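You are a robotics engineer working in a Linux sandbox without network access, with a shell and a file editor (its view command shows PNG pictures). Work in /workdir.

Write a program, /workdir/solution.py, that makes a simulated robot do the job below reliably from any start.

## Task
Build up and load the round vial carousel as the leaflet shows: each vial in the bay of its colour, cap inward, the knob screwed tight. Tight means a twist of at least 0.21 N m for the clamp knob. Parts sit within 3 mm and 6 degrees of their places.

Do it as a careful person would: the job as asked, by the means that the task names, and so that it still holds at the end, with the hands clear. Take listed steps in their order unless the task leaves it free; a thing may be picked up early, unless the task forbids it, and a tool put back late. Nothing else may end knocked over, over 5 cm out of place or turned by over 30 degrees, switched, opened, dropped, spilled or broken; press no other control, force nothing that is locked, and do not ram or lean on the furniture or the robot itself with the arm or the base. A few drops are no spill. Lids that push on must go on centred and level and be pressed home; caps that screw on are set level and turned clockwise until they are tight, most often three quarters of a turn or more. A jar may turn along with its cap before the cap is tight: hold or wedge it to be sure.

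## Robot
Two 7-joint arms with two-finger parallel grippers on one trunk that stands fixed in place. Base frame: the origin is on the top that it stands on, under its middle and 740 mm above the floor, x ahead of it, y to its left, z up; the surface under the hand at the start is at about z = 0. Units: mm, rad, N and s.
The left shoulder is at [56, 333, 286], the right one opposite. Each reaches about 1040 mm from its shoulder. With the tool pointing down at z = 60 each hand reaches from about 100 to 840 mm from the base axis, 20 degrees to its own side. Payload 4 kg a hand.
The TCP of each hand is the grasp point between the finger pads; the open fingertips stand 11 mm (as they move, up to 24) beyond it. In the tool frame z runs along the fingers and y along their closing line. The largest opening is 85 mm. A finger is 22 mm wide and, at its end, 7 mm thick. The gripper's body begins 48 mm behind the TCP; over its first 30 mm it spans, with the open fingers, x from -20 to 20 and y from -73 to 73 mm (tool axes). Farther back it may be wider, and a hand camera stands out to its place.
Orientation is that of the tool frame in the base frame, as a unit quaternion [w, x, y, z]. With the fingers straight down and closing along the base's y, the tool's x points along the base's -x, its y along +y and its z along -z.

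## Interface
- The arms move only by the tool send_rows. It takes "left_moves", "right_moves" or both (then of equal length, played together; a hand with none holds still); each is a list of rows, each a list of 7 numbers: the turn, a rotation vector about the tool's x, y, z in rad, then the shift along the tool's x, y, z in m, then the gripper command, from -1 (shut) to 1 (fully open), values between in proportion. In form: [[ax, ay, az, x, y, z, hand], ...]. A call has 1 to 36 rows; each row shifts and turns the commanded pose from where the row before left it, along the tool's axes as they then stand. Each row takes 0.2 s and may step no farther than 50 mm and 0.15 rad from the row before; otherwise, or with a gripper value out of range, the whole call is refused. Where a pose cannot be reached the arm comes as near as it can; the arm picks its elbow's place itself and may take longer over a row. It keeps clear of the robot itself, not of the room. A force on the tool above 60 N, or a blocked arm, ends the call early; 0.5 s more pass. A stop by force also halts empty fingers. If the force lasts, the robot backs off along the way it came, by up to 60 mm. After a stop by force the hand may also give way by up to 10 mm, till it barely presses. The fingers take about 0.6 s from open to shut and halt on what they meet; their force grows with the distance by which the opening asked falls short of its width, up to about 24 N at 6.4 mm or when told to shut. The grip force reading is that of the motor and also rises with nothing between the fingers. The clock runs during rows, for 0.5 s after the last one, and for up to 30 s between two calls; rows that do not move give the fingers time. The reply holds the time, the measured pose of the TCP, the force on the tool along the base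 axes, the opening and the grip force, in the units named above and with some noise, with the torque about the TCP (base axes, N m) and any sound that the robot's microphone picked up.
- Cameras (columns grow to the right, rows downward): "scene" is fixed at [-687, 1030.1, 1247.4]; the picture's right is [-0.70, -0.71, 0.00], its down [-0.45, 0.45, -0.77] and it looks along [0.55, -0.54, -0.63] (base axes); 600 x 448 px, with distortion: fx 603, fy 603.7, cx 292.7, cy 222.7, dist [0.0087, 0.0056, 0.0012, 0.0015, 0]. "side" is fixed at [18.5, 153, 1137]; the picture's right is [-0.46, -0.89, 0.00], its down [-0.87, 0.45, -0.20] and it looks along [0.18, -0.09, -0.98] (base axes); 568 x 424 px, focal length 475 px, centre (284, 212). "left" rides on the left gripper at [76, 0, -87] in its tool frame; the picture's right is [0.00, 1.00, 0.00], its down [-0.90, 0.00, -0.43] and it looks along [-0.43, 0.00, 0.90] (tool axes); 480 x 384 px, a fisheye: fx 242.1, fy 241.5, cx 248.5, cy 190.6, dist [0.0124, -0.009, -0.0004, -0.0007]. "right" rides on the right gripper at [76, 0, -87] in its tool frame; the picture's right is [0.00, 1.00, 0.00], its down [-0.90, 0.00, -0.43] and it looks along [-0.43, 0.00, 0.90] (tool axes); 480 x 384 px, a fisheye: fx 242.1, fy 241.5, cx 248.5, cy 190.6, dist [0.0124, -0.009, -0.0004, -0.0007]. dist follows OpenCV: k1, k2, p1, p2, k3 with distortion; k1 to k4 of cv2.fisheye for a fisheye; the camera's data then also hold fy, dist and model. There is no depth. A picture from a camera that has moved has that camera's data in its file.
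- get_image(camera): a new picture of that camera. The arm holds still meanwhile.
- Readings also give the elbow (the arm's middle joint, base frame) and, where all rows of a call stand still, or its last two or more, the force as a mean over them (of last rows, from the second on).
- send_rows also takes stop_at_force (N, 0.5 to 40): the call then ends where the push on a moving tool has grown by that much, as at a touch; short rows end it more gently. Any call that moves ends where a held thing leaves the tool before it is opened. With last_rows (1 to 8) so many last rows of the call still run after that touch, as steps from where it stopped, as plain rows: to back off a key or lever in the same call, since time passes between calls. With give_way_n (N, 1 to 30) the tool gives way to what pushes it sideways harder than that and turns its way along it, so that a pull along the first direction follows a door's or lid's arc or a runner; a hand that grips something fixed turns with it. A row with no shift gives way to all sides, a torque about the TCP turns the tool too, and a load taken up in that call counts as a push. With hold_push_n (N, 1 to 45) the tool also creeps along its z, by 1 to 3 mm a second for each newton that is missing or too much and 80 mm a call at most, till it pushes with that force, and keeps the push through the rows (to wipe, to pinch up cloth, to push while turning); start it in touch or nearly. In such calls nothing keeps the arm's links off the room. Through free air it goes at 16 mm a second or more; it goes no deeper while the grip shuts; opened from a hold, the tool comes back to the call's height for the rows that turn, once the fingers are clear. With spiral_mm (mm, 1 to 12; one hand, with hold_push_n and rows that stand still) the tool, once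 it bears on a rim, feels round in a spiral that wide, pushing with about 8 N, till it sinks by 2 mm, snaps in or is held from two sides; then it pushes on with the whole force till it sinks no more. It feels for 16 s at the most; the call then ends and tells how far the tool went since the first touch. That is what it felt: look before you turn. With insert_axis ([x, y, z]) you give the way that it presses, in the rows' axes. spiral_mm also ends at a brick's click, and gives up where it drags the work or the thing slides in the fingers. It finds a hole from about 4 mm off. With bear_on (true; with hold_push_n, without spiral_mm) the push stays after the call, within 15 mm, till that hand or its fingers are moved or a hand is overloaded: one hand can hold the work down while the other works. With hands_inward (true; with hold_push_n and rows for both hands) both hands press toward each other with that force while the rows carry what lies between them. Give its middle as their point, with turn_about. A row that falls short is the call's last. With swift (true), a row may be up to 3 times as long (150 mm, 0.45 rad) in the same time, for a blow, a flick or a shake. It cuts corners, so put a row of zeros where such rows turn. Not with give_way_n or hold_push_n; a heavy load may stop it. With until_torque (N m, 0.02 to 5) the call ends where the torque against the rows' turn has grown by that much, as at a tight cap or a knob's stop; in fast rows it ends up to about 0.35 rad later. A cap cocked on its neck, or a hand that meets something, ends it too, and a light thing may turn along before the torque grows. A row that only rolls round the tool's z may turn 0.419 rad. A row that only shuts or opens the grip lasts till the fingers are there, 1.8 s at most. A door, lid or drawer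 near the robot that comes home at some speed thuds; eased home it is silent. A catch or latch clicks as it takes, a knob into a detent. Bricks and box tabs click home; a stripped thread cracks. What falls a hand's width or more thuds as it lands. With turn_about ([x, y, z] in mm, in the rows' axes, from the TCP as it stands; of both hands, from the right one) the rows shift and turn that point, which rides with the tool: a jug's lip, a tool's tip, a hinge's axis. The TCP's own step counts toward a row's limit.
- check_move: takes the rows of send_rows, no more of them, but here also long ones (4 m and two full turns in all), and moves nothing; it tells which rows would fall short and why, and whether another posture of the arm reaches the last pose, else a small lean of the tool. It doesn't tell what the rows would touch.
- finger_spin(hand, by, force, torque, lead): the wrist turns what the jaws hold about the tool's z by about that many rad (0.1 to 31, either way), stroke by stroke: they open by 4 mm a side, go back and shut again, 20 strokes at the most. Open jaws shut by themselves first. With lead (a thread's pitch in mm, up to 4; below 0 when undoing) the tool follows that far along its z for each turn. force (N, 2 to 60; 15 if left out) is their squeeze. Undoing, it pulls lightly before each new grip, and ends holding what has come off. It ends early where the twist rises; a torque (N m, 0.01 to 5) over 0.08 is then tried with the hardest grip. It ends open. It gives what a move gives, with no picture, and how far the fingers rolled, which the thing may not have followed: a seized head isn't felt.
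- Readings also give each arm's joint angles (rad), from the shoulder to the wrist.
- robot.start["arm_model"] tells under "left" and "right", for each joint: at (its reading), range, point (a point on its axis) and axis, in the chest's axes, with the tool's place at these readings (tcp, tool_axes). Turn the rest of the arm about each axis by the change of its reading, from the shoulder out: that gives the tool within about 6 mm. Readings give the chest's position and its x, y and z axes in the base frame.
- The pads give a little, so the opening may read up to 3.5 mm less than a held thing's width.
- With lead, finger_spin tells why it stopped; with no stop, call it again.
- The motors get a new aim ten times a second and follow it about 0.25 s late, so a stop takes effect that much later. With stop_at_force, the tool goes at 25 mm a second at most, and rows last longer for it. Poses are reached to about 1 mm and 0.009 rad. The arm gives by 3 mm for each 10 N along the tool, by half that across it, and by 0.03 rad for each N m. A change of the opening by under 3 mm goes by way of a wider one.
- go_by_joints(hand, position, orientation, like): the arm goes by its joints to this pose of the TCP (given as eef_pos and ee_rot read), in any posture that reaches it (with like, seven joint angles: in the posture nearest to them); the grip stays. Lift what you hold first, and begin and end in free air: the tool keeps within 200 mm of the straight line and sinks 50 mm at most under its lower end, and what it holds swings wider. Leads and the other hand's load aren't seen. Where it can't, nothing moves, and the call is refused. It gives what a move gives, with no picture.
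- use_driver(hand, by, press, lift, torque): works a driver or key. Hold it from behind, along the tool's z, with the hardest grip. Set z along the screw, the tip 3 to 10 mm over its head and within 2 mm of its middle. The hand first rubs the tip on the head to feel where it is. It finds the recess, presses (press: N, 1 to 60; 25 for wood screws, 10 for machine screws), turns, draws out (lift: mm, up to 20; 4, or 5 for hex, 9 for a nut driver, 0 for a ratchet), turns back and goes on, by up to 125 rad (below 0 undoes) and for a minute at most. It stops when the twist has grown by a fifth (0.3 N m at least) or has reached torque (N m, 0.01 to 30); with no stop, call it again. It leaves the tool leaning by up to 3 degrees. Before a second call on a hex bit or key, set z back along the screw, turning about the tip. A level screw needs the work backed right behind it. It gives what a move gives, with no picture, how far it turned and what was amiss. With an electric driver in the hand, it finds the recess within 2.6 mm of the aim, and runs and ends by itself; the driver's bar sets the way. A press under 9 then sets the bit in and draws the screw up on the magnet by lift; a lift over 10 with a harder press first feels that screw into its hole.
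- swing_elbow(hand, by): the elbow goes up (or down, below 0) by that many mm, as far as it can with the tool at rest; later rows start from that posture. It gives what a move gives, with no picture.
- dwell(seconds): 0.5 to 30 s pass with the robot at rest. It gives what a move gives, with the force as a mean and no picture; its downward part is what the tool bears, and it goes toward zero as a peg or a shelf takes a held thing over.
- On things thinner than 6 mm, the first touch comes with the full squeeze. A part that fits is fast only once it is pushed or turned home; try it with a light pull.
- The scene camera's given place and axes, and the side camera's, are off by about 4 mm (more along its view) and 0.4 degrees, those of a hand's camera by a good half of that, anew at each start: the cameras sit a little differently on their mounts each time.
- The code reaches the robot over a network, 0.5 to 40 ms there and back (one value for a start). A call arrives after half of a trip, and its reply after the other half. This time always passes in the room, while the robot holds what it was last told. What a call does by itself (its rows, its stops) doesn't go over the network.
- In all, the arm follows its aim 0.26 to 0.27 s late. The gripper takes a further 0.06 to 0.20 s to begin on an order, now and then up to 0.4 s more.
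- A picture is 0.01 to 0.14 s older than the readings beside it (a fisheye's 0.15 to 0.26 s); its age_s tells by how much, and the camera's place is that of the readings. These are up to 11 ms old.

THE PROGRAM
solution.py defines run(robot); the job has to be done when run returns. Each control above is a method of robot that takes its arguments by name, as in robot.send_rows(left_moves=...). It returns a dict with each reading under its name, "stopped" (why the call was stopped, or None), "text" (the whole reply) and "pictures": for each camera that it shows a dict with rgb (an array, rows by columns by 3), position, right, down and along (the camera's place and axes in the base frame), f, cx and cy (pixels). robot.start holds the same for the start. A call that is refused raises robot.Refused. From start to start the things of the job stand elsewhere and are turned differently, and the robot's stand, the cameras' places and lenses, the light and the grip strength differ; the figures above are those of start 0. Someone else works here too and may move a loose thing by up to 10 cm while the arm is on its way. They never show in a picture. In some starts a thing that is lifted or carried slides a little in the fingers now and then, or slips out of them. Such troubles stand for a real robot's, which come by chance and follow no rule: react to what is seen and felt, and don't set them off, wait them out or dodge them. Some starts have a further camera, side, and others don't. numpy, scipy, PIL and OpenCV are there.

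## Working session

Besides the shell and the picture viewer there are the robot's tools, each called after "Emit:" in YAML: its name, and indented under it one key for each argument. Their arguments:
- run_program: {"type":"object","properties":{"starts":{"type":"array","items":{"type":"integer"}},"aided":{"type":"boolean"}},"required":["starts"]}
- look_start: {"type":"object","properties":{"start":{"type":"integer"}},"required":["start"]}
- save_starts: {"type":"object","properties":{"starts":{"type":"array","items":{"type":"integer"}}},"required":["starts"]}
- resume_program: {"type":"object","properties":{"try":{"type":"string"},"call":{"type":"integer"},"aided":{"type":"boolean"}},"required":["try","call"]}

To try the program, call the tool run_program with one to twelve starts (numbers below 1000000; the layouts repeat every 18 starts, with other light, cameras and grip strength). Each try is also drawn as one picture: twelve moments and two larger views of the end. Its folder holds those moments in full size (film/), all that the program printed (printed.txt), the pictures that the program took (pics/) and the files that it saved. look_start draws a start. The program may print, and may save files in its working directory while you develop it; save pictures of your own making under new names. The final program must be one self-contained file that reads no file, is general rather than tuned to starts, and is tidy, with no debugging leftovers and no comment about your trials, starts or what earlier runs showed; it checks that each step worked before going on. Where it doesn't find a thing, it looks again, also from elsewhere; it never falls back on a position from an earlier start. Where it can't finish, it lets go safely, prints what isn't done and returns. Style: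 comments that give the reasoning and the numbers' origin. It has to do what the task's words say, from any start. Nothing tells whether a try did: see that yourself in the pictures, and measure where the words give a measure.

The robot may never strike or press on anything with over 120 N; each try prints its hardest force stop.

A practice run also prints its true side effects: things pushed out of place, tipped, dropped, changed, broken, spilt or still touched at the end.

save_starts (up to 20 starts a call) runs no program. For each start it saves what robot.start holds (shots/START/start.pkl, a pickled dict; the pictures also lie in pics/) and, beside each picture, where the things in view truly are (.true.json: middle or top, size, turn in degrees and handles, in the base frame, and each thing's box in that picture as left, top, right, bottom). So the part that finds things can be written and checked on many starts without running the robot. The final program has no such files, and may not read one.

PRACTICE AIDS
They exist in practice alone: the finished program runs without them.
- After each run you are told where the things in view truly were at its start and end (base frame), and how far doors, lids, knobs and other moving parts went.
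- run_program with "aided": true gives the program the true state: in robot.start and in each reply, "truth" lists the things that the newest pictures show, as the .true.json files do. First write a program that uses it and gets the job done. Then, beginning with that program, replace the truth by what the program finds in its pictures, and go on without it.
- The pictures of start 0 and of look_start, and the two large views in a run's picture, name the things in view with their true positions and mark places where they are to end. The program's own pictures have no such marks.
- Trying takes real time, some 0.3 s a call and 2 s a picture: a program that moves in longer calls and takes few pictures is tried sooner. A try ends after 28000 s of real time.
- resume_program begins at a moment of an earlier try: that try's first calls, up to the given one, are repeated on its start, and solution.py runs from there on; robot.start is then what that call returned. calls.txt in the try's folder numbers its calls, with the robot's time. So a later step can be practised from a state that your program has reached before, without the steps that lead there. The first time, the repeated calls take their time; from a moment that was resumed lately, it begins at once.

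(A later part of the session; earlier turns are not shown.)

```bash
cd /workdir; cat prog/c_vision.py prog/d_kit.py
```

```text
# ---------------------------------------------------------------------------------------------
# Pictures, and fitting the edges of a known shape to them
# ---------------------------------------------------------------------------------------------

def sample(image, pixels):
    """The image's values at an array of (column, row), interpolated."""
    places = pixels.astype(np.float32).reshape(-1, pixels.shape[-2], 2)
    values = cv2.remap(image, places, None, cv2.INTER_LINEAR, borderMode=cv2.BORDER_REPLICATE)
    return values.reshape(pixels.shape[:-1] + image.shape[2:])


def edge_field(image, blur):
    """The strength and the direction of an image's edges, as two vectors. The first has twice
    their angle, so that it does not matter which side is the brighter; the second points to it."""
    logs = cv2.GaussianBlur(np.log(image + 20), (0, 0), blur)
    slope = np.gradient(logs, axis=1) + 1j * np.gradient(logs, axis=0)
    lie, rise = (slope ** 2).sum(-1), slope.sum(-1) / math.sqrt(3)
    strength = np.sqrt(np.abs(lie)) + 1e-6
    scale = strength + 0.06 / blur  # any clear edge counts about the same
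    lie, rise = lie / (strength * scale), rise / scale
    return np.dstack([lie.real, lie.imag, rise.real, rise.imag]).astype(np.float32)


class View:
    """One picture with its camera. `given` is where the robot says the camera is, `pose` is that
    corrected by the calibration, and `blocks` are the solids of the hand that carries it.

    A shade is (log red/green, log blue/green, log green). Taken relative to the bare table's, it
    is free of the camera's cast and of the light's strength.
    """

    def __init__(self, picture, mount=np.eye(4), table=np.zeros(3), blocks=()):
        self.given = np.eye(4)
        self.given[:3] = np.array([picture[k] for k in ("right", "down", "along", "position")]).T
        self.pose, self.table, self.blocks = self.given @ mount, table, list(blocks)
        self.focal = np.array([picture["f"], picture.get("fy", picture["f"])])
        self.middle = np.array([picture["cx"], picture["cy"]])
        self.fisheye = picture.get("model") == "fisheye"
        self.bend = picture.get("dist", (0, 0, 0, 0))
        self.image = cv2.GaussianBlur(np.asarray(picture["rgb"], np.float32), (0, 0), 0.6)
        logs = np.log(self.image + 8)  # the 8 keeps the grain in dark places small
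        tint = cv2.GaussianBlur(logs[..., ::2] - logs[..., 1:2], (0, 0), 0.6)
        self.shades = np.dstack([tint, logs[..., 1]])

    @property
    def eye(self):
        return self.pose[:3, 3]

    def project(self, points):
        local = (points - self.eye) @ self.pose[:3, :3]
        off = length(local[..., :2]) + 1e-9
        if self.fisheye:
            angle, terms = np.arctan2(off, local[..., 2]), self.bend[:4]
        else:  # the fixed cameras serve only for a first guess, so two terms are enough
            angle, terms = np.minimum(off / np.maximum(local[..., 2], 1), 2), self.bend[:2]
        radius = angle * np.polyval([*terms[::-1], 1], angle ** 2)
        return self.middle + self.focal * local[..., :2] * (radius / off)[..., None]

    def sees(self, points, solids=(), margin=1.0):
        """Which points lie in the picture (a fisheye's ends 1.08 rad off its axis), unhidden."""
        pixels = self.project(points)
        inside = ((pixels > 3) & (pixels < np.array(self.image.shape[1::-1]) - 4)).all(-1)
        if self.fisheye:
            inside &= length(pixels - self.middle) < 1.08 * self.focal[0]
        inside[inside] = ~hidden(self.blocks + list(solids), points[inside], self.eye, margin)
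        return inside

    def shade(self, points):
        return sample(self.shades, self.project(points)) - self.table

    def worth(self, points):
        """How much this view counts at points of a level face: more where its pixels are fine."""
        sight = self.eye - points
        density = self.focal[0] ** 2 * sight[..., 2] / length(sight) ** 3  # pixels a square mm
        return np.minimum(density, 1.0) ** 2

    def outline(self, rows):
        """Where edge points lie in the picture, and the direction to the right of their edges."""
        pixels = self.project(rows[:, :3])
        along = self.project(rows[:, :3] + 0.5 * rows[:, 3:6]) - pixels
        return pixels, along[:, ::-1] * (-1, 1) / (length(along)[:, None] + 1e-9)

    def edges(self, rows, reach):
        """The strongest edge within `reach` pixels across each point of an outline: where it
        is, the outline's normal in the picture, and whether there was one."""
        pixels, across = self.outline(rows)
        along = across[:, ::-1] * (1, -1)
        steps = np.arange(-reach - 0.75, reach + 0.76, 0.25)
        line = pixels[:, None] + across[:, None] * steps[:, None]
        profile = sum(sample(self.image, line + k * along[:, None]) for k in (-1, 0, 1)) / 3
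        rise = profile[:, 4:] - profile[:, :-4]
        slope = length(rise) * (rise.sum(-1) * rows[:, 13:] >= 0)
        top = slope.argmax(1)
        row, at = np.arange(len(top)), np.clip(top, 1, slope.shape[1] - 2)
        before, peak, after = (slope[row, at + k] for k in (-1, 0, 1))
        offset = steps[at + 2] + (before - after) / 8 / np.minimum(before - 2 * peak + after, -1e-6)
        # The grain makes slopes of up to 4 grey levels a pixel, and more in bright places.
        found = (top == at) & (peak > 4 + 0.02 * profile.mean((1, 2)))
        return pixels + across * offset[:, None], across, found


def edge(start, end, normal, other=None, smooth=False, spacing=3.0, dark=0):
    """Points along an edge, as rows of (point, tangent, the two faces' normals, smooth, dark).
    A smooth edge shows only as an outline; `dark` is 1 or -1 where the edge's left or right side
    is known to be the darker. Corners are left out, since they blur."""
    start, end = np.array(start, float), np.array(end, float)
    size = length(end - start)
    tangent, inset = (end - start) / size, min(1.2, size / 2)
    count = max(1, round((size - 2 * inset) / spacing))
    other = normal if other is None else other
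    return [np.r_[start + tangent * (inset + (size - 2 * inset) * (k + 0.5) / count),
                  tangent, normal, other, smooth, dark] for k in range(count)]


def marking(corners, z, spacing=3.0, dark=0):
    """The outline, anticlockwise, of a patch or a hole in a face that looks up."""
    return [row for a, b in zip(corners, corners[1:] + corners[:1])
            for row in edge((*a, z), (*b, z), (0, 0, 1), spacing=spacing, dark=dark)]


def prism(corners, low, high, smooth=False, spacing=3.0, ends=(0, 1)):
    """The edges of an upright prism whose corners are given anticlockwise."""
    rows, ring = [], np.array(corners, float)
    sides = np.roll(ring, -1, 0) - ring
    normals = np.c_[sides[:, 1], -sides[:, 0], np.zeros(len(ring))] / length(sides)[:, None]
    for k, (a, b) in enumerate(zip(ring, ring + sides)):
        for end in ends:
            z = (low, high)[end]
            rows += edge((*a, z), (*b, z), normals[k], (0, 0, 2 * end - 1), spacing=spacing)
        rows += edge((*a, low), (*a, high), normals[k], normals[k - 1], smooth, spacing)
    return rows


def rectangle(x, y):
    return [(x[0], y[0]), (x[1], y[0]), (x[1], y[1]), (x[0], y[1])]


def circle(radius, count=24):
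    return [(radius * math.cos(a), radius * math.sin(a)) for a in np.arange(count) * 2 * PI / count]


def rounded_square(half, radius):
    return [((half - radius) * sx + radius * math.cos(a), (half - radius) * sy + radius * math.sin(a))
            for k, (sx, sy) in enumerate(((1, 1), (-1, 1), (-1, -1), (1, -1)))
            for a in (k + np.array([0, 0.5, 1])) * PI / 2]


def placed(pose, rows):
    """Rows of edge points, moved by a pose."""
    rows = np.array(rows)
    directions = [rows[:, k:k + 3] @ pose[:3, :3].T for k in (3, 6, 9)]
    return np.c_[carry(pose, rows[:, :3]), np.hstack(directions), rows[:, 12:]]


def facing(rows, eye):
    """Which edge points can be seen from the eye, as far as their own faces go."""
    sight = eye - rows[:, :3]
    one, two = ((rows[:, k:k + 3] * sight).sum(1) > 0 for k in (6, 9))
    end_on = np.abs((rows[:, 3:6] * sight).sum(1)) > 0.96 * length(sight)
    return np.where(rows[:, 12] > 0, one != two, one | two) & ~end_on


def visible(rows, pose, view, solids=()):
    """Those of a shape's edge points that the view shows when the shape has this pose."""
    there = placed(pose, rows)
    return rows[facing(there, view.eye) & view.sees(there[:, :3], solids)]


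def match(rows, pose, view, reach):
    """The points of a shape that have an edge of the picture nearby, with that edge."""
    if not len(rows):
        return np.zeros((0, 3)), np.zeros((0, 2)), np.zeros((0, 2))
    pixels, across, found = view.edges(placed(pose, rows), reach)
    return rows[found, :3], pixels[found], across[found]


def misfit(matched, pose, view):
    points, pixels, across = matched
    return ((view.project(carry(pose, points)) - pixels) * across).sum(1)


def search(rows, pose, views, span, step, yaws=(0.0,), solids=(), axes=np.eye(4)):
    """The pose, within `span` of the given one along the x and y of `axes` and turned by one of
    `yaws` about their z, whose edges lie best on the views' edges; and how well, from 0 to 1."""
    ticks = np.arange(-round(span / step), round(span / step) + 1) * step
    offsets = np.array([(x, y, 0) for x in ticks for y in ticks]) @ axes[:3, :3].T
    turned = [about(pose[:3, 3], twist(np.r_[0, 0, 0, yaw * axes[:3, 2]])) @ pose for yaw in yaws]
    totals, counts = np.zeros((len(yaws), len(offsets))), np.full((len(yaws), 1), 5.0)
    for view in views:
        pixel = length(pose[:3, 3] - view.eye) / view.focal[0]
        edges = edge_field(view.image, max(0.7, 0.6 * step / pixel))
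        for k, guess in enumerate(turned):
            there = placed(guess, rows)
            there = there[facing(there, view.eye) & view.sees(there[:, :3], solids)]
            there = there[::len(there) // 250 + 1]
            if len(there):
                across, dark = view.outline(there)[1], there[:, 13:]
                angle = 2 * np.arctan2(across[:, 1], across[:, 0])
                wanted = np.c_[np.c_[np.cos(angle), np.sin(angle)] * (dark == 0), across * dark]
                values = sample(edges, view.project(there[:, :3] + offsets[:, None]))
                totals[k] += (values * wanted).sum((1, 2))
                counts[k] += len(there)
    k, best = np.unravel_index((totals / counts).argmax(), totals.shape)
    return shift(*offsets[best]) @ turned[k], (totals / counts)[k, best]


ON_TABLE = (3.0, 3.0, 0, 0, 0, 0.1)  # a thing at rest can only shift sideways and turn


def refine(rows, pose, views, solids=(), slack=ON_TABLE, axes=np.eye(4), reach=2.0):
    """Fit a pose that is right to about `reach` pixels. `slack` tells how far it may plausibly be
    off in each shift and turn, along `axes` and about the middle of the shape.
    Gives the pose, the share of visible points that lie on an edge, and their number."""
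    slack = np.array(slack, float)
    free = slack > 0
    frame = shift(*carry(pose, rows[:, :3]).mean(0) - axes[:3, 3]) @ axes
    rest = inverse(frame) @ pose
    shown = [visible(rows, pose, view, solids) for view in views]

    def posed(change):
        vector = np.zeros(6)
        vector[free] = change * slack[free]
        return frame @ twist(vector) @ rest

    def misfits(change):
        guess = posed(change)
        return np.concatenate([misfit(m, guess, v) for m, v in zip(matches, views)] + [0.3 * change])

    change = np.zeros(free.sum())
    for near in (*np.arange(reach, 1.5, -1.0), 1.25, 1.25):
        matches = [match(r, posed(change), view, near) for r, view in zip(shown, views)]
        change = least_squares(misfits, change, loss="cauchy", f_scale=max(0.4, near / 4), xtol=1e-4).x
    count = sum(len(r) for r in shown)
    on_edge = (np.abs(misfits(change)[:-len(change)]) < 0.8).sum()
    return posed(change), on_edge / max(count, 1), count


# ---------------------------------------------------------------------------------------------
# The kit
# ---------------------------------------------------------------------------------------------

# The kit's four colours as (log red/green, log blue/green), in the bays' anticlockwise order,
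# and the blue of the table. The cameras' casts move them by about 0.05.
COLOURS = {"purple": (0.47, 0.62), "teal": (-0.82, 0.0), "pink": (0.58, 0.21), "orange": (0.67, -0.82)}
TABLE_BLUE = np.array([-0.06, 0.065])

# The disc's frame has its origin on the table under the post and its x along the purple bay.
DISC_TOP, POCKET_FLOOR, DISC_RADIUS = 31.1, 21.1, 145.0
DENT_AT = 106.7  # four finger dents, 50 x 26, lie between the bays
BAYS = {name: turn("z", k * PI / 2) for k, name in enumerate(COLOURS)}


def disc_edges():
    """The strips of colour, which are flat and so look alike from all sides; and all edges.
    Many of these run only 3 mm apart, and are told apart by which side is the bright disc."""
    strips = marking(rectangle((63, 121), (16, 28)), DISC_TOP, 4, dark=1)
    strips += marking(rectangle((63, 121), (-28, -16)), DISC_TOP, 4, dark=1)
    pockets = marking(rectangle((59, 121), (-12.9, 12.9)), DISC_TOP, 5, dark=1)
    pockets += marking(rectangle((123.6, 136.3), (-26.3, 26.3)), DISC_TOP, 5, dark=1)
    end = [(12, -13), (21.2, -9.2), (25, 0), (21.2, 9.2), (12, 13)]
    dent = placed(turn("z", PI / 4) @ shift(DENT_AT),
                  marking(end + [(-x, -y) for x, y in end], DISC_TOP, 4))
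    strips = np.vstack([placed(bay, strips) for bay in BAYS.values()])
    others = [placed(bay, rows) for bay in BAYS.values() for rows in (pockets, dent)]
    return strips, np.vstack([strips, *others, marking(circle(DISC_RADIUS, 160), DISC_TOP, dark=-1)])


DISC_STRIPS, DISC_EDGES = disc_edges()
DISC_SOLID = cylinder(DISC_RADIUS, (0, DISC_TOP))
DISC_SLOTS = np.vstack([placed(bay @ shift(99, t), marking(rectangle((-36.3, 36.3), (-1.8, 1.8)), DISC_TOP))
                        for bay in BAYS.values() for t in (33, -33)])
POST_SOLID = box((-8, 8), (-8, 8), (DISC_TOP, 79.5))
CRADLE_HEIGHT = 12.0  # of a vial's underside in the cradle

# Near its own base an arm can't point straight down, so the hand may lean about the line on
# which its fingers close. That leaves the pads flat on the part.
PITCHES = (0, 0.2, -0.2, 0.4, -0.4, 0.6, -0.6, 0.8, -0.8)


@dataclass(eq=False)
class Grip:
    pose: np.ndarray       # the tool's, in the part's frame
    width: float           # what the fingers close on
    gap: float             # how much wider they open round it
    cost: float = 0.0
    shallow: bool = False  # whether the pads get only a few mm of the part

    @property
    def opening(self):
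        return self.width + self.gap


@dataclass(eq=False)
class Kind:
    """A kind of thing. Its frame has its origin in the middle of its foot."""
    name: str
    edges: np.ndarray
    solids: list
    ways: int             # how many times it looks the same in a turn about the upright
    patch: list           # points of a face that looks up, all at one height
    shade: tuple          # that face's shade
    leeway: tuple         # how far the shade may be off; at twice as much it is something else
    count: int = 1        # how many there are
    base: float = 0.0     # the height of its foot as it is laid out
    holds: list = field(default_factory=list)  # where it can be pinched; the first is the usual place
    gap: float = 14.0     # how much wider the fingers open round that
    axle: str = ""        # the axis about which it is round

    @property
    def middle(self):
        return self.solids[0][0][:3, 3]

    @property
    def core(self):
        """Points inside it, at which every camera sees its shade however it lies."""
        return np.array(self.patch) * (1, 1, 0) + self.middle

    @cached_property
    def likes(self):
        """The turns that leave it looking the same."""
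        count = 4 if self.axle == "x" else self.ways
        return about(self.middle, turn(self.axle or "z", np.arange(count) * 2 * PI / count))

    def likeness(self, shades, upright=True):
        """How well shades match, from 0 to 1. A side may be much darker than the top."""
        leeway = np.multiply(self.leeway, 1 if upright else (1.3, 1.3, 2))
        return np.clip(2 - np.abs((shades - self.shade) / leeway).max(-1), 0, 1)

    @cached_property
    def plain_grips(self):
        """The grips with which it can be put into its seat, pitch by pitch. They pinch it from
        above with the last 18 mm of the pads, whose lowest corner is always at the same height."""
        (place, width), yaws = self.holds[0], max(self.ways, 2)
        return [Grip(place @ shift(z=9 * math.cos(pitch) + 11 * abs(math.sin(pitch)) - 9)
                     @ pointing(yaw, pitch) @ shift(z=9 - fingertip(width)), width, self.gap)
                for pitch in PITCHES for yaw in np.arange(yaws) * 2 * PI / yaws]

    @cached_property
    def odd_grips(self):
        """Grips from all round, for a part that lies awkwardly. The fingertips reach 9 mm past
        the place of the hold or, where what the part lies on is in the way, only 4 mm or 1 mm."""
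        grips = [Grip(place @ pointing(yaw, step * PI / 12) @ shift(z=past - fingertip(width)), width, 7.0,
                      0.5 + (9 - past) / 4 + 0.3 * (step % 6 > 0), past < 9)
                 for (place, width), yaw, step, past in product(self.holds, (0, PI), range(24), (9, 4, 1))]

        def free(grip):
            balls = hand_balls(grip.opening)
            return (distance_to(self.solids, carry(grip.pose, balls[:, :3])) > balls[:, 3]).all()

        return list(filter(free, grips))


def across(axis, width, *places):
    """Holds that pinch a part along one of its axes, as (a frame whose y that is, width)."""
    frame = {"x": turn("z", PI / 2), "y": np.eye(4), "z": turn("x", PI / 2)}[axis]
    return [(shift(*place) @ frame, width) for place in places]


def points(xs, ys, z):
    return [(x, y, z) for x in xs for y in ys]


def fin():
    """A plate of 72 x 34 x 3 whose top corner at -x is cut off. Only its short edges tell its
    place along its length, so those count four times. Being bright metal, it may have any light."""
    profile = [(-36, 0), (36, 0), (36, 34), (-20, 34), (-36, 20)]
    edges = placed(turn("x", PI / 2), prism(profile, -1.5, 1.5, spacing=2.5))
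    edges = np.vstack([edges] + [edges[np.abs(edges[:, 4]) > 0.9]] * 3)
    return Kind("fin", edges, [box((-36, 36), (-1.5, 1.5), (0, 34))], 1,
                points(range(-16, 33, 4), [0], 34), (0.14, -0.1, 0.1), (0.1, 0.1, 1.0),
                count=8, holds=across("y", 3, (2, 0, 22), (22, 0, 22), (2, 0, 12), (-22, 0, 12), (22, 0, 12))
                + across("x", 72, (0, 0, 11)) + across("z", 34, (-6, 0, 17), (22, 0, 17)))


def end_stop():
    """A grey block of 52 x 12 x 33; its rounded edges make it look 0.3 mm smaller all round
    and 1.6 mm lower. The short edges of its top count three times."""
    edges = np.array(prism(rectangle((-25.7, 25.7), (-5.7, 5.7)), 0, 31.4, spacing=2.5))
    edges = np.vstack([edges] + [edges[(np.abs(edges[:, 4]) > 0.9) & (edges[:, 2] > 30)]] * 2)
    return Kind("end stop", edges, [box((-26, 26), (-6, 6), (0, 33))], 2,
                points(range(-20, 21, 4), (-2, 2), 31.4), (0.11, -0.065, 0.2), (0.035, 0.035, 0.4),
                count=4, holds=across("y", 12, *points((0, 15, -15), [0], 22), (0, 0, 11))
                + across("x", 52, (0, 0, 22), (0, 0, 11)) + across("z", 33, *points((0, 15, -15), [0], 16.5)))


def vial(colour):
    """It lies along x, cap first, 60 long and 30 thick. Clear glass has no reliable edges; the
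    label's band of colour and its white band have, and so has the cap."""
    edges, lying = [], shift(z=15) @ turn("y", PI / 2)
    for radius, rings in ((15.0, (-23.0, -7.5, 7.5)), (10.4, (26.5, 29.7))):
        ring = circle(radius, 36)
        edges += [row for row in prism(ring, rings[0], rings[-1], smooth=True) if row[12]]
        for x, (a, b) in product(rings, zip(ring, ring[1:] + ring[:1])):
            edges += edge((*a, x), (*b, x), (a[0] + b[0], a[1] + b[1], 0))
    return Kind(f"{colour} vial", placed(lying, edges), [cylinder(15, (-30, 30), lying)], 1,
                points((-4, 0, 4), (-8, -4, 0, 4, 8), 28), (*(COLOURS[colour] - TABLE_BLUE), 0),
                (0.2, 0.2, 1.5), base=CRADLE_HEIGHT, gap=8, axle="x",
                holds=across("y", 30, (-7, 0, 18.5), (-19, 0, 15), (2, 0, 15)) + across("x", 60, (0, 0, 15)))


def collar():
    edges = prism(rounded_square(18, 3.5), 0, 19.7, smooth=True)
    edges += marking(rectangle((-8.5, 8.5), (-8.5, 8.5)), 19.7)
    return Kind("collar", np.array(edges), [box((-18, 18), (-18, 18), (0, 20), 3)], 4,
                [(*p, 19.7) for p in rounded_square(13, 1) + circle(13, 4)],
                (0.155, -0.1, 0.1), (0.05, 0.05, 0.6),
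                holds=across("y", 36, (0, 0, 13), (0, 0, 7)) + across("x", 36, (0, 0, 13), (0, 0, 7))
                + across("z", 20, *points((8, -8), (8, -8), 10)))


def spider():
    """A black hub, 30 square and 14 high, on four thin metal arms."""
    arm = [row for row in marking(rectangle((24, 71.5), (-7, 7)), 2, 4) if row[0] > 24.1]
    hub = prism(rounded_square(15, 4), 2, 14, smooth=True, ends=(1,))
    solids = [box((-15, 15), (-15, 15), (0, 14), 4), box((-71.5, 71.5), (-7, 7), (0, 2)),
              box((-7, 7), (-71.5, 71.5), (0, 2))]
    return Kind("spider", np.vstack([hub] + [placed(bay, arm) for bay in BAYS.values()]), solids, 4,
                [(*p, 2) for r in (35, 45, 55, 65) for p in circle(r, 4)],
                (0.155, -0.105, 0.1), (0.05, 0.05, 0.6),
                holds=across("y", 30, (0, 0, 13.5)) + across("x", 30, (0, 0, 13.5))
                + across("y", 14, (55, 0, 1), (-55, 0, 1)) + across("x", 14, (0, 55, 1), (0, -55, 1)))


def knob():
    """Black and round; it may be taken from any side, of which eight are tried."""
    return Kind("knob", np.array(prism(circle(15.5), 0, 21, smooth=True)), [cylinder(15.8, (0, 22))], 8,
                [(*p, 21) for r in (4, 9) for p in circle(r, 8)],
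                (0.125, -0.09, -0.8), (0.06, 0.06, 0.45), axle="z",
                holds=across("y", 31.5, (0, 0, 17), (0, 0, 11)) + across("x", 31.5, (0, 0, 11))
                + across("z", 22, (0, 0, 11)))


def rack():
    """A dark block of 86 x 274 x 14, with eight slots 34 mm apart across its length."""
    edges = prism(rectangle((-43, 43), (-137, 137)), 0, 14, spacing=5, ends=(1,))
    return Kind("rack", np.array(edges), [box((-43, 43), (-137, 137), (0, 14))], 2,
                points((-36, -18, 0, 18, 36), range(-102, 103, 34), 14),
                (0.08, -0.05, -0.65), (0.05, 0.05, 0.35))


def leaflet():
    """A board, 421 wide and 320 long, that leans back by 0.6 rad on a stand."""
    edges = edge((0, -210, 2), (0, 210, 2), (0, 0, 1), spacing=8)
    for y in (-210.5, 210.5):
        edges += edge((0, y, 2), (90, y, 133), (0, 0, 1), spacing=4)
    solids = [box((-3, 130), (-214, 214), (0, 325), frame=turn("y", 0.6)), box((0, 205), (-214, 214), (0, 8))]
    return Kind("leaflet", np.array(edges), solids, 1, points((8, 16), range(-205, 206, 10), 2),
                (0.13, -0.18, 0.4), (0.06, 0.06, 0.5))


FIN, STOP, COLLAR, SPIDER, KNOB = fin(), end_stop(), collar(), spider(), knob()
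VIALS = {colour: vial(colour) for colour in COLOURS}
PARTS = [FIN, STOP, *VIALS.values(), COLLAR, SPIDER, KNOB]
RACK, LEAFLET = rack(), leaflet()
RACK_SLOTS = [shift(0, 34 * (k - 3.5), 5) for k in range(8)]
RACK_LINES = np.vstack([placed(slot, marking(rectangle((-36.3, 36.3), (-1.8, 1.8)), 9)) for slot in RACK_SLOTS])
CRADLE_SOLID = box((-29, 11), (-27, 27), (-CRADLE_HEIGHT, 7))  # the cradle's part under a vial


@dataclass(eq=False)
class Seat:
    """A part's place in the disc's frame. `rim` is the height of its foot where it would rest if
    it missed the way in, and at `above` it is clear of everything round that place."""
    kind: Kind
    pose: np.ndarray
    rim: float
    above: float
    name: str


def leaflet_steps():
    """The seats, step by step as the leaflet has them; within a step the order is free."""
    def fins(*colours):
        return [Seat(FIN, BAYS[c] @ shift(99, t, POCKET_FLOOR), DISC_TOP, 66, f"fin at the {c} bay")
                for c in colours for t in (33, -33)]

    stops = [Seat(STOP, bay @ flat(130, 0, PI / 2, POCKET_FLOOR), DISC_TOP, 66, f"end stop at the {c} bay")
             for c, bay in BAYS.items()]
    # A vial rests on the two edges of its pocket, 7.4 mm deep in it.
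    vials = [Seat(VIALS[c], bay @ flat(90, 0, PI, 23.7), DISC_TOP, 66, f"{c} vial") for c, bay in BAYS.items()]
    # The square post ends 63 mm high and its threaded stud 79 mm high.
    return [fins("purple", "orange"), fins("teal", "pink"), stops, vials,
            [Seat(COLLAR, shift(z=DISC_TOP), 64, 92, "collar")],
            [Seat(SPIDER, shift(z=50.6), 64, 92, "spider")],
            [Seat(KNOB, shift(z=64.6), 79, 92, "knob")]]


@dataclass(eq=False)
class Thing:
    kind: Kind
    pose: np.ndarray
    seat: Seat = None
    fallen: bool = False

    def solids(self):
        return moved(self.pose, self.kind.solids)

    @property
    def middle(self):
        return carry(self.pose, self.kind.middle[None])[0]

    @property
    def lowest(self):
        return carry(self.pose, self.kind.edges[:, :3])[:, 2].min()

    def sits_at(self, pose):
        """Whether it is there, as far as pictures can tell: within 2.5 mm and 10 degrees."""
        angles = [length(untwist(inverse(pose) @ self.pose @ like)[3:]) for like in self.kind.likes]
        if self.kind.axle:
            axle = "xyz".index(self.kind.axle)
            angles = [length(pose[:3, axle] - self.pose[:3, axle])]
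        return length(self.middle - Thing(self.kind, pose).middle) < 2.5 and min(angles) < 0.18
```

```bash
cd /workdir; cat prog/e_arm.py prog/f_table.py
```

```text
# ---------------------------------------------------------------------------------------------
# Moving an arm
# ---------------------------------------------------------------------------------------------

class Arm:
    """One arm. `readings` is shared by both arms and always holds the newest reply."""

    def __init__(self, robot, side, readings):
        self.robot, self.side, self.readings = robot, side, readings
        self.aim = self.tool       # the commanded pose, which the rows count from
        self.opening = 85.0        # the commanded opening
        self.mount = np.eye(4)     # how the camera truly sits, from where it is said to sit
        self.table = np.zeros(3)   # the table's shade in its pictures
        self.load = None           # the part in the fingers
        self.grip = None           # how they hold it
        self.held = np.eye(4)      # its pose in the tool frame

    def reading(self, name):
        return self.readings[f"{self.side}_{name}"]

    @property
    def tool(self):
        w, x, y, z = self.reading("ee_rot")
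        pose = shift(*self.reading("eef_pos"))
        pose[:3, :3] = Rotation.from_quat([x, y, z, w]).as_matrix()
        return pose

    @property
    def joints(self):
        return np.array(self.reading("joint angles"), float)

    @property
    def width(self):
        return float(np.clip(self.reading("width"), 0, 85))

    @property
    def holding(self):
        """The pads give, so the opening reads up to 3.5 mm under the part's width."""
        return max(self.grip.width - 4, 0.8) < self.width < self.grip.width + 2.5

    def call(self, name, **arguments):
        try:
            reply = getattr(self.robot, name)(**arguments)
        except self.robot.Refused as refusal:
            raise Trouble(f"{name} was refused: {refusal}") from refusal
        self.readings.update(reply)
        if self.load and self.holding:
            self.load.pose = self.tool @ self.held
        return reply

    def rows_to(self, start, goal, pace, angle=0.12):
        """Rows along the straight line, each of at most `pace` mm and `angle` rad."""
        change = untwist(inverse(start) @ goal)
        count = max(1, math.ceil(length(change[:3]) / pace), math.ceil(length(change[3:]) / angle))
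        roll = Rotation.from_rotvec(-change[3:] / count)
        step, rows = change[:3] / count / 1000, []
        for _ in range(count):
            rows.append([*(change[3:] / count).tolist(), *step.tolist(), self.opening / 42.5 - 1])
            step = roll.apply(step)
        return rows

    def still(self, count):
        return [[0.0] * 6 + [self.opening / 42.5 - 1] for _ in range(count)]

    def send(self, rows, **options):
        """Play rows, 36 to a call. Gives why they were stopped, or None."""
        for first in range(0, len(rows), 36):
            moves = {f"{self.side}_moves": rows[first:first + 36]}
            stopped = self.call("send_rows", **moves, **options)["stopped"]
            if stopped:
                self.aim = self.tool
                return stopped
        return None

    def slide(self, *goals, pace=25.0, **options):
        """Move in straight lines through the goals. Gives why it was stopped, or None."""
        rows = []
        for goal in goals:
            rows += self.rows_to(self.aim, goal, pace)
            self.aim = goal
        return self.send(rows, **options)

    def press(self, force, goal=None, **options):
        """Push straight down with a force, and meanwhile creep to a goal, whatever its height.
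        The push needs two rows to build up, and the force is averaged over the last three."""
        goal = self.aim if goal is None else shift(z=self.aim[2, 3] - goal[2, 3]) @ goal
        rows = self.still(2) + self.rows_to(self.aim, goal, 0.4, 0.02) + self.still(3)
        self.aim = goal
        self.send(rows, hold_push_n=force, insert_axis=(-self.tool[2, :3]).tolist(), **options)
        self.aim = self.tool if options else shift(z=self.tool[2, 3] - self.aim[2, 3]) @ self.aim

    def set_opening(self, opening):
        """The second row lets the fingers arrive even when the gripper is slow to begin."""
        self.opening = float(np.clip(opening, 0, 85))
        self.send(self.still(3))

    def reaches(self, *goals):
        """Whether the robot, which also keeps clear of itself, can slide through the goals."""
        rows = [row for a, b in zip((self.aim, *goals), goals) for row in self.rows_to(a, b, 30)]
        return "fall short" not in self.call("check_move", **{f"{self.side}_moves": rows})["text"]

    def look(self):
        """A picture from the hand. It is up to 0.26 s old, and a move's last 2 mm take about as
        long as the rest that ends it, so the arm rests some more."""
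        self.call("dwell", seconds=0.6)
        picture = self.call("get_image", camera=self.side)["pictures"][self.side]
        return View(picture, self.mount, self.table, moved(self.tool, hand_solids(self.width)))

    @property
    def parked(self):
        """Drawn in and turned 60 degrees outwards, the arm leaves the table to the other."""
        return drawn_in(self.side, MIRROR[self.side] * PI / 3, self.joints[6])

    @property
    def is_parked(self):
        return length(self.tool[:3, 3] - forward(self.side, self.parked)[2][:3, 3]) < 15

    def solids(self, joints):
        """This arm in a posture, with what it holds, as an obstacle for the other one."""
        balls, tool = hand_balls(self.width), forward(self.side, joints)[2]
        places = np.r_[carry(tool, balls[:, :3]), arm_balls(self.side, joints)]
        radii = np.r_[balls[:, 3] + 3, np.full(len(places) - len(balls), ARM_RADIUS)]
        load = moved(tool @ self.held, self.load.kind.solids) if self.load else []
        return column_of(self.side) + load + [ball(*both) for both in zip(places, radii)]

    def clearance(self, postures, solids, width, extra=np.zeros((0, 4)), spare=0.0):
        """The least distance from the solids in each posture. `extra` are more balls in the tool
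        frame, and `spare` is added to the size of the fingers and of those."""
        postures = np.atleast_2d(postures)
        balls = np.r_[hand_balls(width), extra]
        radii = balls[:, 3] + np.where(balls[:, 3] < 10, spare, spare / 3)
        places = carry(forward(self.side, postures)[2], balls[:, :3])
        hand = distance_to(solids + column_of(self.side), places) - radii
        links = distance_to(solids, arm_balls(self.side, postures)) - ARM_RADIUS
        return np.minimum(hand.min(-1), links.min(-1))

    def route(self, goal, solids):
        """Postures that lead clear of the solids to the goal posture; none if it is shut off.

        The arm goes straight in its joints' space. If that is blocked it takes the shortest way
        over a few stops: higher up or farther back at either end, or with the arm drawn in.
        """
        start = self.joints
        extra = np.zeros((0, 4))
        if self.load:
            outline = carry(self.held, self.load.kind.edges[::7, :3])
            extra = np.c_[outline, np.ones(len(outline))]

        def room(postures):
            return self.clearance(postures, solids, self.width, extra, spare=15.0)

        # The arm may start or end nearer to something than the spare; it then gets no nearer.
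        least = min(0.0, room(np.array([start, goal])).min() - 2.0)

        def free(a, b):
            return room(np.linspace(a, b, 2 + int(np.abs(b - a).max() / 0.05))).min() >= least

        if free(start, goal):
            return [goal]
        stops = [start, goal]
        for joints in (start, goal):
            _, wrist, tool = forward(self.side, joints)
            out = wrist - shoulder_of(self.side)
            stops += [posture(self.side, shift(z=rise) @ tool @ shift(z=-back))
                      for rise, back in ((60, 0), (130, 0), (0, 80), (0, 160))]
            stops += [drawn_in(self.side, math.atan2(out[1], out[0]), joints[6], bend) for bend in (1.7, 2.2)]
        stops = [joints for joints in stops if joints is not None]
        costs = np.full((len(stops), len(stops)), np.inf)
        for i, j in combinations(range(len(stops)), 2):
            if free(stops[i], stops[j]):
                costs[i, j] = costs[j, i] = 0.3 + length(stops[i] - stops[j])
        return [stops[k] for k in cheapest_way(costs)]

    def swing(self, goal):
        """Go straight in the joints' space. The robot keeps to a corridor round the tool's straight
        line, so a wide swing is made in halves, each of which it takes as planned. So is one that
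        it refuses; a short one that it refuses is made by rows."""
        tools = forward(self.side, np.linspace(self.joints, goal, 9))[2]
        path, halfway = tools[:, :3, 3], (self.joints + goal) / 2
        x, y, z, w = Rotation.from_matrix(tools[-1, :3, :3]).as_quat().tolist()
        reply = None
        if (length(path - np.linspace(path[0], path[-1], 9)).max() < 120
                and path[:, 2].min() > min(path[0, 2], path[-1, 2]) - 30):
            with attempt():
                reply = self.call("go_by_joints", hand=self.side, position=path[-1].tolist(),
                                  orientation=[w, x, y, z], like=goal.tolist())
                self.aim = tools[-1]
        if not reply and np.abs(goal - halfway).max() > 0.25:
            self.swing(halfway)
            self.swing(goal)
            return
        stopped = reply["stopped"] if reply else self.slide(*tools[2::2], pace=15)
        if stopped or length(self.tool[:3, 3] - path[-1]) > 10:
            self.aim = self.tool
            raise Trouble(f"the {self.side} arm did not arrive: {stopped}")


# ---------------------------------------------------------------------------------------------
# What stands on the table
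# ---------------------------------------------------------------------------------------------

class Plan:
    """A level grid over part of the table, for looking at pictures from straight above."""

    def __init__(self, x, y, step):
        self.corner, self.step = np.array([x[0], y[0]], float), step
        self.xy = np.stack(np.meshgrid(np.arange(*x, step), np.arange(*y, step), indexing="ij"), -1)

    def at(self, z):
        return np.dstack([self.xy, np.full(self.xy.shape[:2], z)])

    def place(self, index):
        return self.corner + self.step * np.array(np.unravel_index(index, self.xy.shape[:2]))


def guess_disc(views):
    """The disc's rough pose from its four patches of colour, or None.

    Each bay is 60 mm square, 91 mm from the middle and about 80 % colour. The vials and the
    leaflet's drawings have the same colours but are much smaller.
    """
    plan = Plan((0, 750), (-700, 900), 3.0)
    top, patches = plan.at(DISC_TOP), []
    tints = np.array([view.shade(top)[..., :2] * view.sees(top)[..., None] for view in views])
    for tint in COLOURS.values():  # the nearest two colours are 0.42 apart
        match = np.clip((0.32 - length(tints - tint).min(0)) / 0.12, 0, 1)
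        patches.append(cv2.blur(match.astype(np.float32), (19, 19)))
    best, pose = 1.0, None  # more than one whole bay has to be seen
    for yaw in np.arange(0, 2 * PI, PI / 45):
        offsets = [91 / plan.step * (turn("z", yaw) @ bay)[:2, 0] for bay in BAYS.values()]
        score = sum(cv2.warpAffine(patch, np.float32([[1, 0, -y], [0, 1, -x]]), patch.shape[::-1])
                    for patch, (x, y) in zip(patches, offsets))
        if score.max() > best:
            best, pose = score.max(), flat(*plan.place(score.argmax()), yaw)
    return pose


def calibrate(views, disc):
    """How a hand's camera truly sits, and where that arm then finds the disc.

    A wrong mount shifts the disc differently in each view as the hand turns, so views from
    several sides tell the two apart. The mount is known to about 2.5 mm and 0.005 rad.
    """
    found = []
    for view in views:
        pose, _ = search(DISC_EDGES, disc, [view], 14, 1.5, np.arange(-3, 4) * 0.012)
        pose, share, count = refine(DISC_STRIPS, pose, [view], slack=(3, 3, 3, 0, 0, 0.1))
        if share > 0.6 and count > 60:
            found.append((view, visible(DISC_STRIPS, pose, view), pose))
    if len(found) < 2:
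        raise Trouble("the disc is in too few pictures")
    matches = [match(rows, pose, view, 1.25) for view, rows, pose in found]
    scale = np.array([2.5, 2.5, 2.5, 0.005, 0.005, 0.005, 3.0, 3.0, 0.02])

    def unpack(change):
        values = change * scale
        return twist(values[:6]), shift(*values[6:8]) @ disc @ turn("z", values[8])

    def misfits(change):
        mount, pose = unpack(change)
        for view in views:
            view.pose = view.given @ mount
        return np.concatenate([misfit(m, pose, view) for m, (view, _, _) in zip(matches, found)]
                              + [0.8 * change[:6], 0.1 * change[6:]])

    change = least_squares(misfits, np.zeros(9), loss="soft_l1", f_scale=0.3).x
    misfits(change)
    matches = [match(rows, unpack(change)[1], view, 1.25) for view, rows, _ in found]
    change = least_squares(misfits, change, loss="cauchy", f_scale=0.4).x
    misfits(change)
    return unpack(change)


def table_shade(views, disc):
    """The bare table's shade in one camera's pictures, taken round the disc."""
    ring = carry(disc, np.array([(*p, 0) for r in (165, 190, 230) for p in circle(r, 90)]))
    solids = moved(disc, [DISC_SOLID])
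    shades = np.vstack([sample(v.shades, v.project(ring))[v.sees(ring, solids)] for v in views])
    blue = shades[length(shades[:, :2] - TABLE_BLUE) < 0.09]
    return np.median(blue, 0) if len(blue) else np.r_[TABLE_BLUE, 4.9]


def bare(views, places):
    """At which places some view shows the table itself, be it in shadow."""
    found = np.zeros(places.shape[:-1], bool)
    for view in views:
        shade = view.shade(places)
        found |= view.sees(places) & (length(shade[..., :2]) < 0.05) & (np.abs(shade[..., 2] + 0.15) < 0.55)
    return found


def propose(kind, views, plan, count, solids):
    """The most likely poses, outside the solids, of a thing that stands as it is laid out.

    All views are laid over the plan at the height of its top face. Edges that truly lie at that
    height fall on the same place from every view, and all others smear. The face's outline and
    its shade are then tried at every place and turn.
    """
    level = kind.patch[0][2]
    top = plan.at(kind.base + level)
    layers, total = 0.0, 0.003  # this much worth is a view from about 700 mm
    for view in views:
        seen = cv2.erode(view.sees(top[::4, ::4], margin=3).astype(np.float32), None)
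        worth = (view.worth(top) * cv2.resize(seen, top.shape[1::-1]))[..., None]
        edges = edge_field(sample(view.image, view.project(top)), 0.6)[..., :2]
        layers, total = layers + worth * np.dstack([edges, view.shade(top)]), total + worth
    layers = layers / total
    layers = np.dstack([layers[..., :2], kind.likeness(layers[..., 2:])]).astype(np.float32)

    outline = kind.edges[(np.abs(kind.edges[:, 2] - level) < 2.5) & (np.abs(kind.edges[:, 5]) < 0.6)]
    reach = length(outline[:, :2]).max()
    half, sector = int(reach / plan.step) + 2, 2 * PI / kind.ways
    yaws = np.linspace(0, sector, math.ceil(sector * reach / 1.5 / plan.step), endpoint=False)
    best, best_yaw = np.zeros(top.shape[:2], np.float32), np.zeros(top.shape[:2])
    for yaw in yaws:
        rows, patch = placed(turn("z", yaw), outline), carry(turn("z", yaw), np.array(kind.patch, float))
        angle = 2 * np.arctan2(rows[:, 4], -rows[:, 3])
        terms = ((rows, np.cos(angle)), (rows, np.sin(angle)), (patch, 0.6))
        score = 0.0
        for k, (places, weights) in enumerate(terms):
            kernel = np.zeros((2 * half + 1, 2 * half + 1), np.float32)
            np.add.at(kernel, tuple(np.round(places[:, :2].T / plan.step).astype(int) + half), weights)
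            score = score + cv2.filter2D(layers[..., k], -1, kernel / len(places), borderType=0)
        best_yaw[score > best] = yaw
        best = np.maximum(best, score)
    poses = []
    while len(poses) < count and best.max() > 0.4:
        peak = best.argmax()
        pose = flat(*plan.place(peak), best_yaw.flat[peak], kind.base)
        best[length(plan.xy - plan.place(peak)) < 22] = 0
        if not solids or distance_to(solids, pose[:3, 3] + (0, 0, 5)) > 0:
            poses.append(pose)
    return poses


def locate(kind, pose, views, span, swing, solids=(), slack=ON_TABLE, axes=np.eye(4)):
    """Fit a thing that is within `span` mm and `swing` rad of the pose. Gives its pose, and a
    rating: about 0.6 for the thing itself, and under 0.35 for anything else."""
    upright = pose[2, 2] > 0.95
    marks = np.array(kind.patch, float) if upright else kind.core

    def worths():
        places = carry(pose, marks)
        return np.array([view.worth(places) * view.sees(places, solids) for view in views]) + 1e-9

    worth = worths().mean(1)
    views = [views[k] for k in np.argsort(-worth)[:4] if worth[k] > 0.02 * worth.max()]
    step = max(1.0, span / 8)
    steps = round(swing * length(kind.edges[:, :2]).max() / step / 1.5)
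    yaws = np.linspace(-swing, swing, 2 * steps + 1) if steps else [0.0]
    pose, strength = search(kind.edges, pose, views, span, step, yaws, solids, axes)
    pose, share, _ = refine(kind.edges, pose, views, solids, slack, axes)
    shades = [view.shade(carry(pose, marks)) for view in views]
    shade = np.average(shades, (0, 1), worths()[..., None] * np.ones(3))
    return pose, (strength + share) / 2 * kind.likeness(shade, upright)


SURE = 0.38  # the least rating that counts as found


def find(kind, views, plan, solids):
    """The poses of the things of a kind that stand as they are laid out, outside the solids."""
    fits = [locate(kind, pose @ turn("z", flip), views, 2 * plan.step + 2, 0.2 / plan.step, solids)
            for pose in propose(kind, views, plan, kind.count + 3, solids)
            for flip in ((0, PI) if kind.ways == 1 else (0,))]
    poses = []
    for pose, rating in sorted(fits, key=lambda fit: -fit[1]):
        if rating > SURE and all(apart(pose, other) > 15 for other in poses):
            poses.append(pose)
    return poses[:kind.count]


def furniture(views):
    """The table top and what stands round it, placed by the table's far and left edges: a wall
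    runs along the far one, and lockers 330 mm deep stand 100 mm from the left one."""
    plan = Plan((-100, 1100), (-700, 1200), 5.0)
    top = cv2.morphologyEx(bare(views, plan.at(0)).astype(np.uint8), cv2.MORPH_OPEN, np.ones((3, 3)))
    far = plan.xy[top.sum(1) > 15, 0, 0].max(initial=0)
    left = plan.xy[0, top.sum(0) > 15, 1].max(initial=0)
    every = (-3000, 3000)
    return (far, left), [box(every, every, (-100, 0)), box((far + 3, 3000), every, (0, 3000)),
                         box((far - 325, 3000), (left + 85, 3000), (0, 3000))]
```

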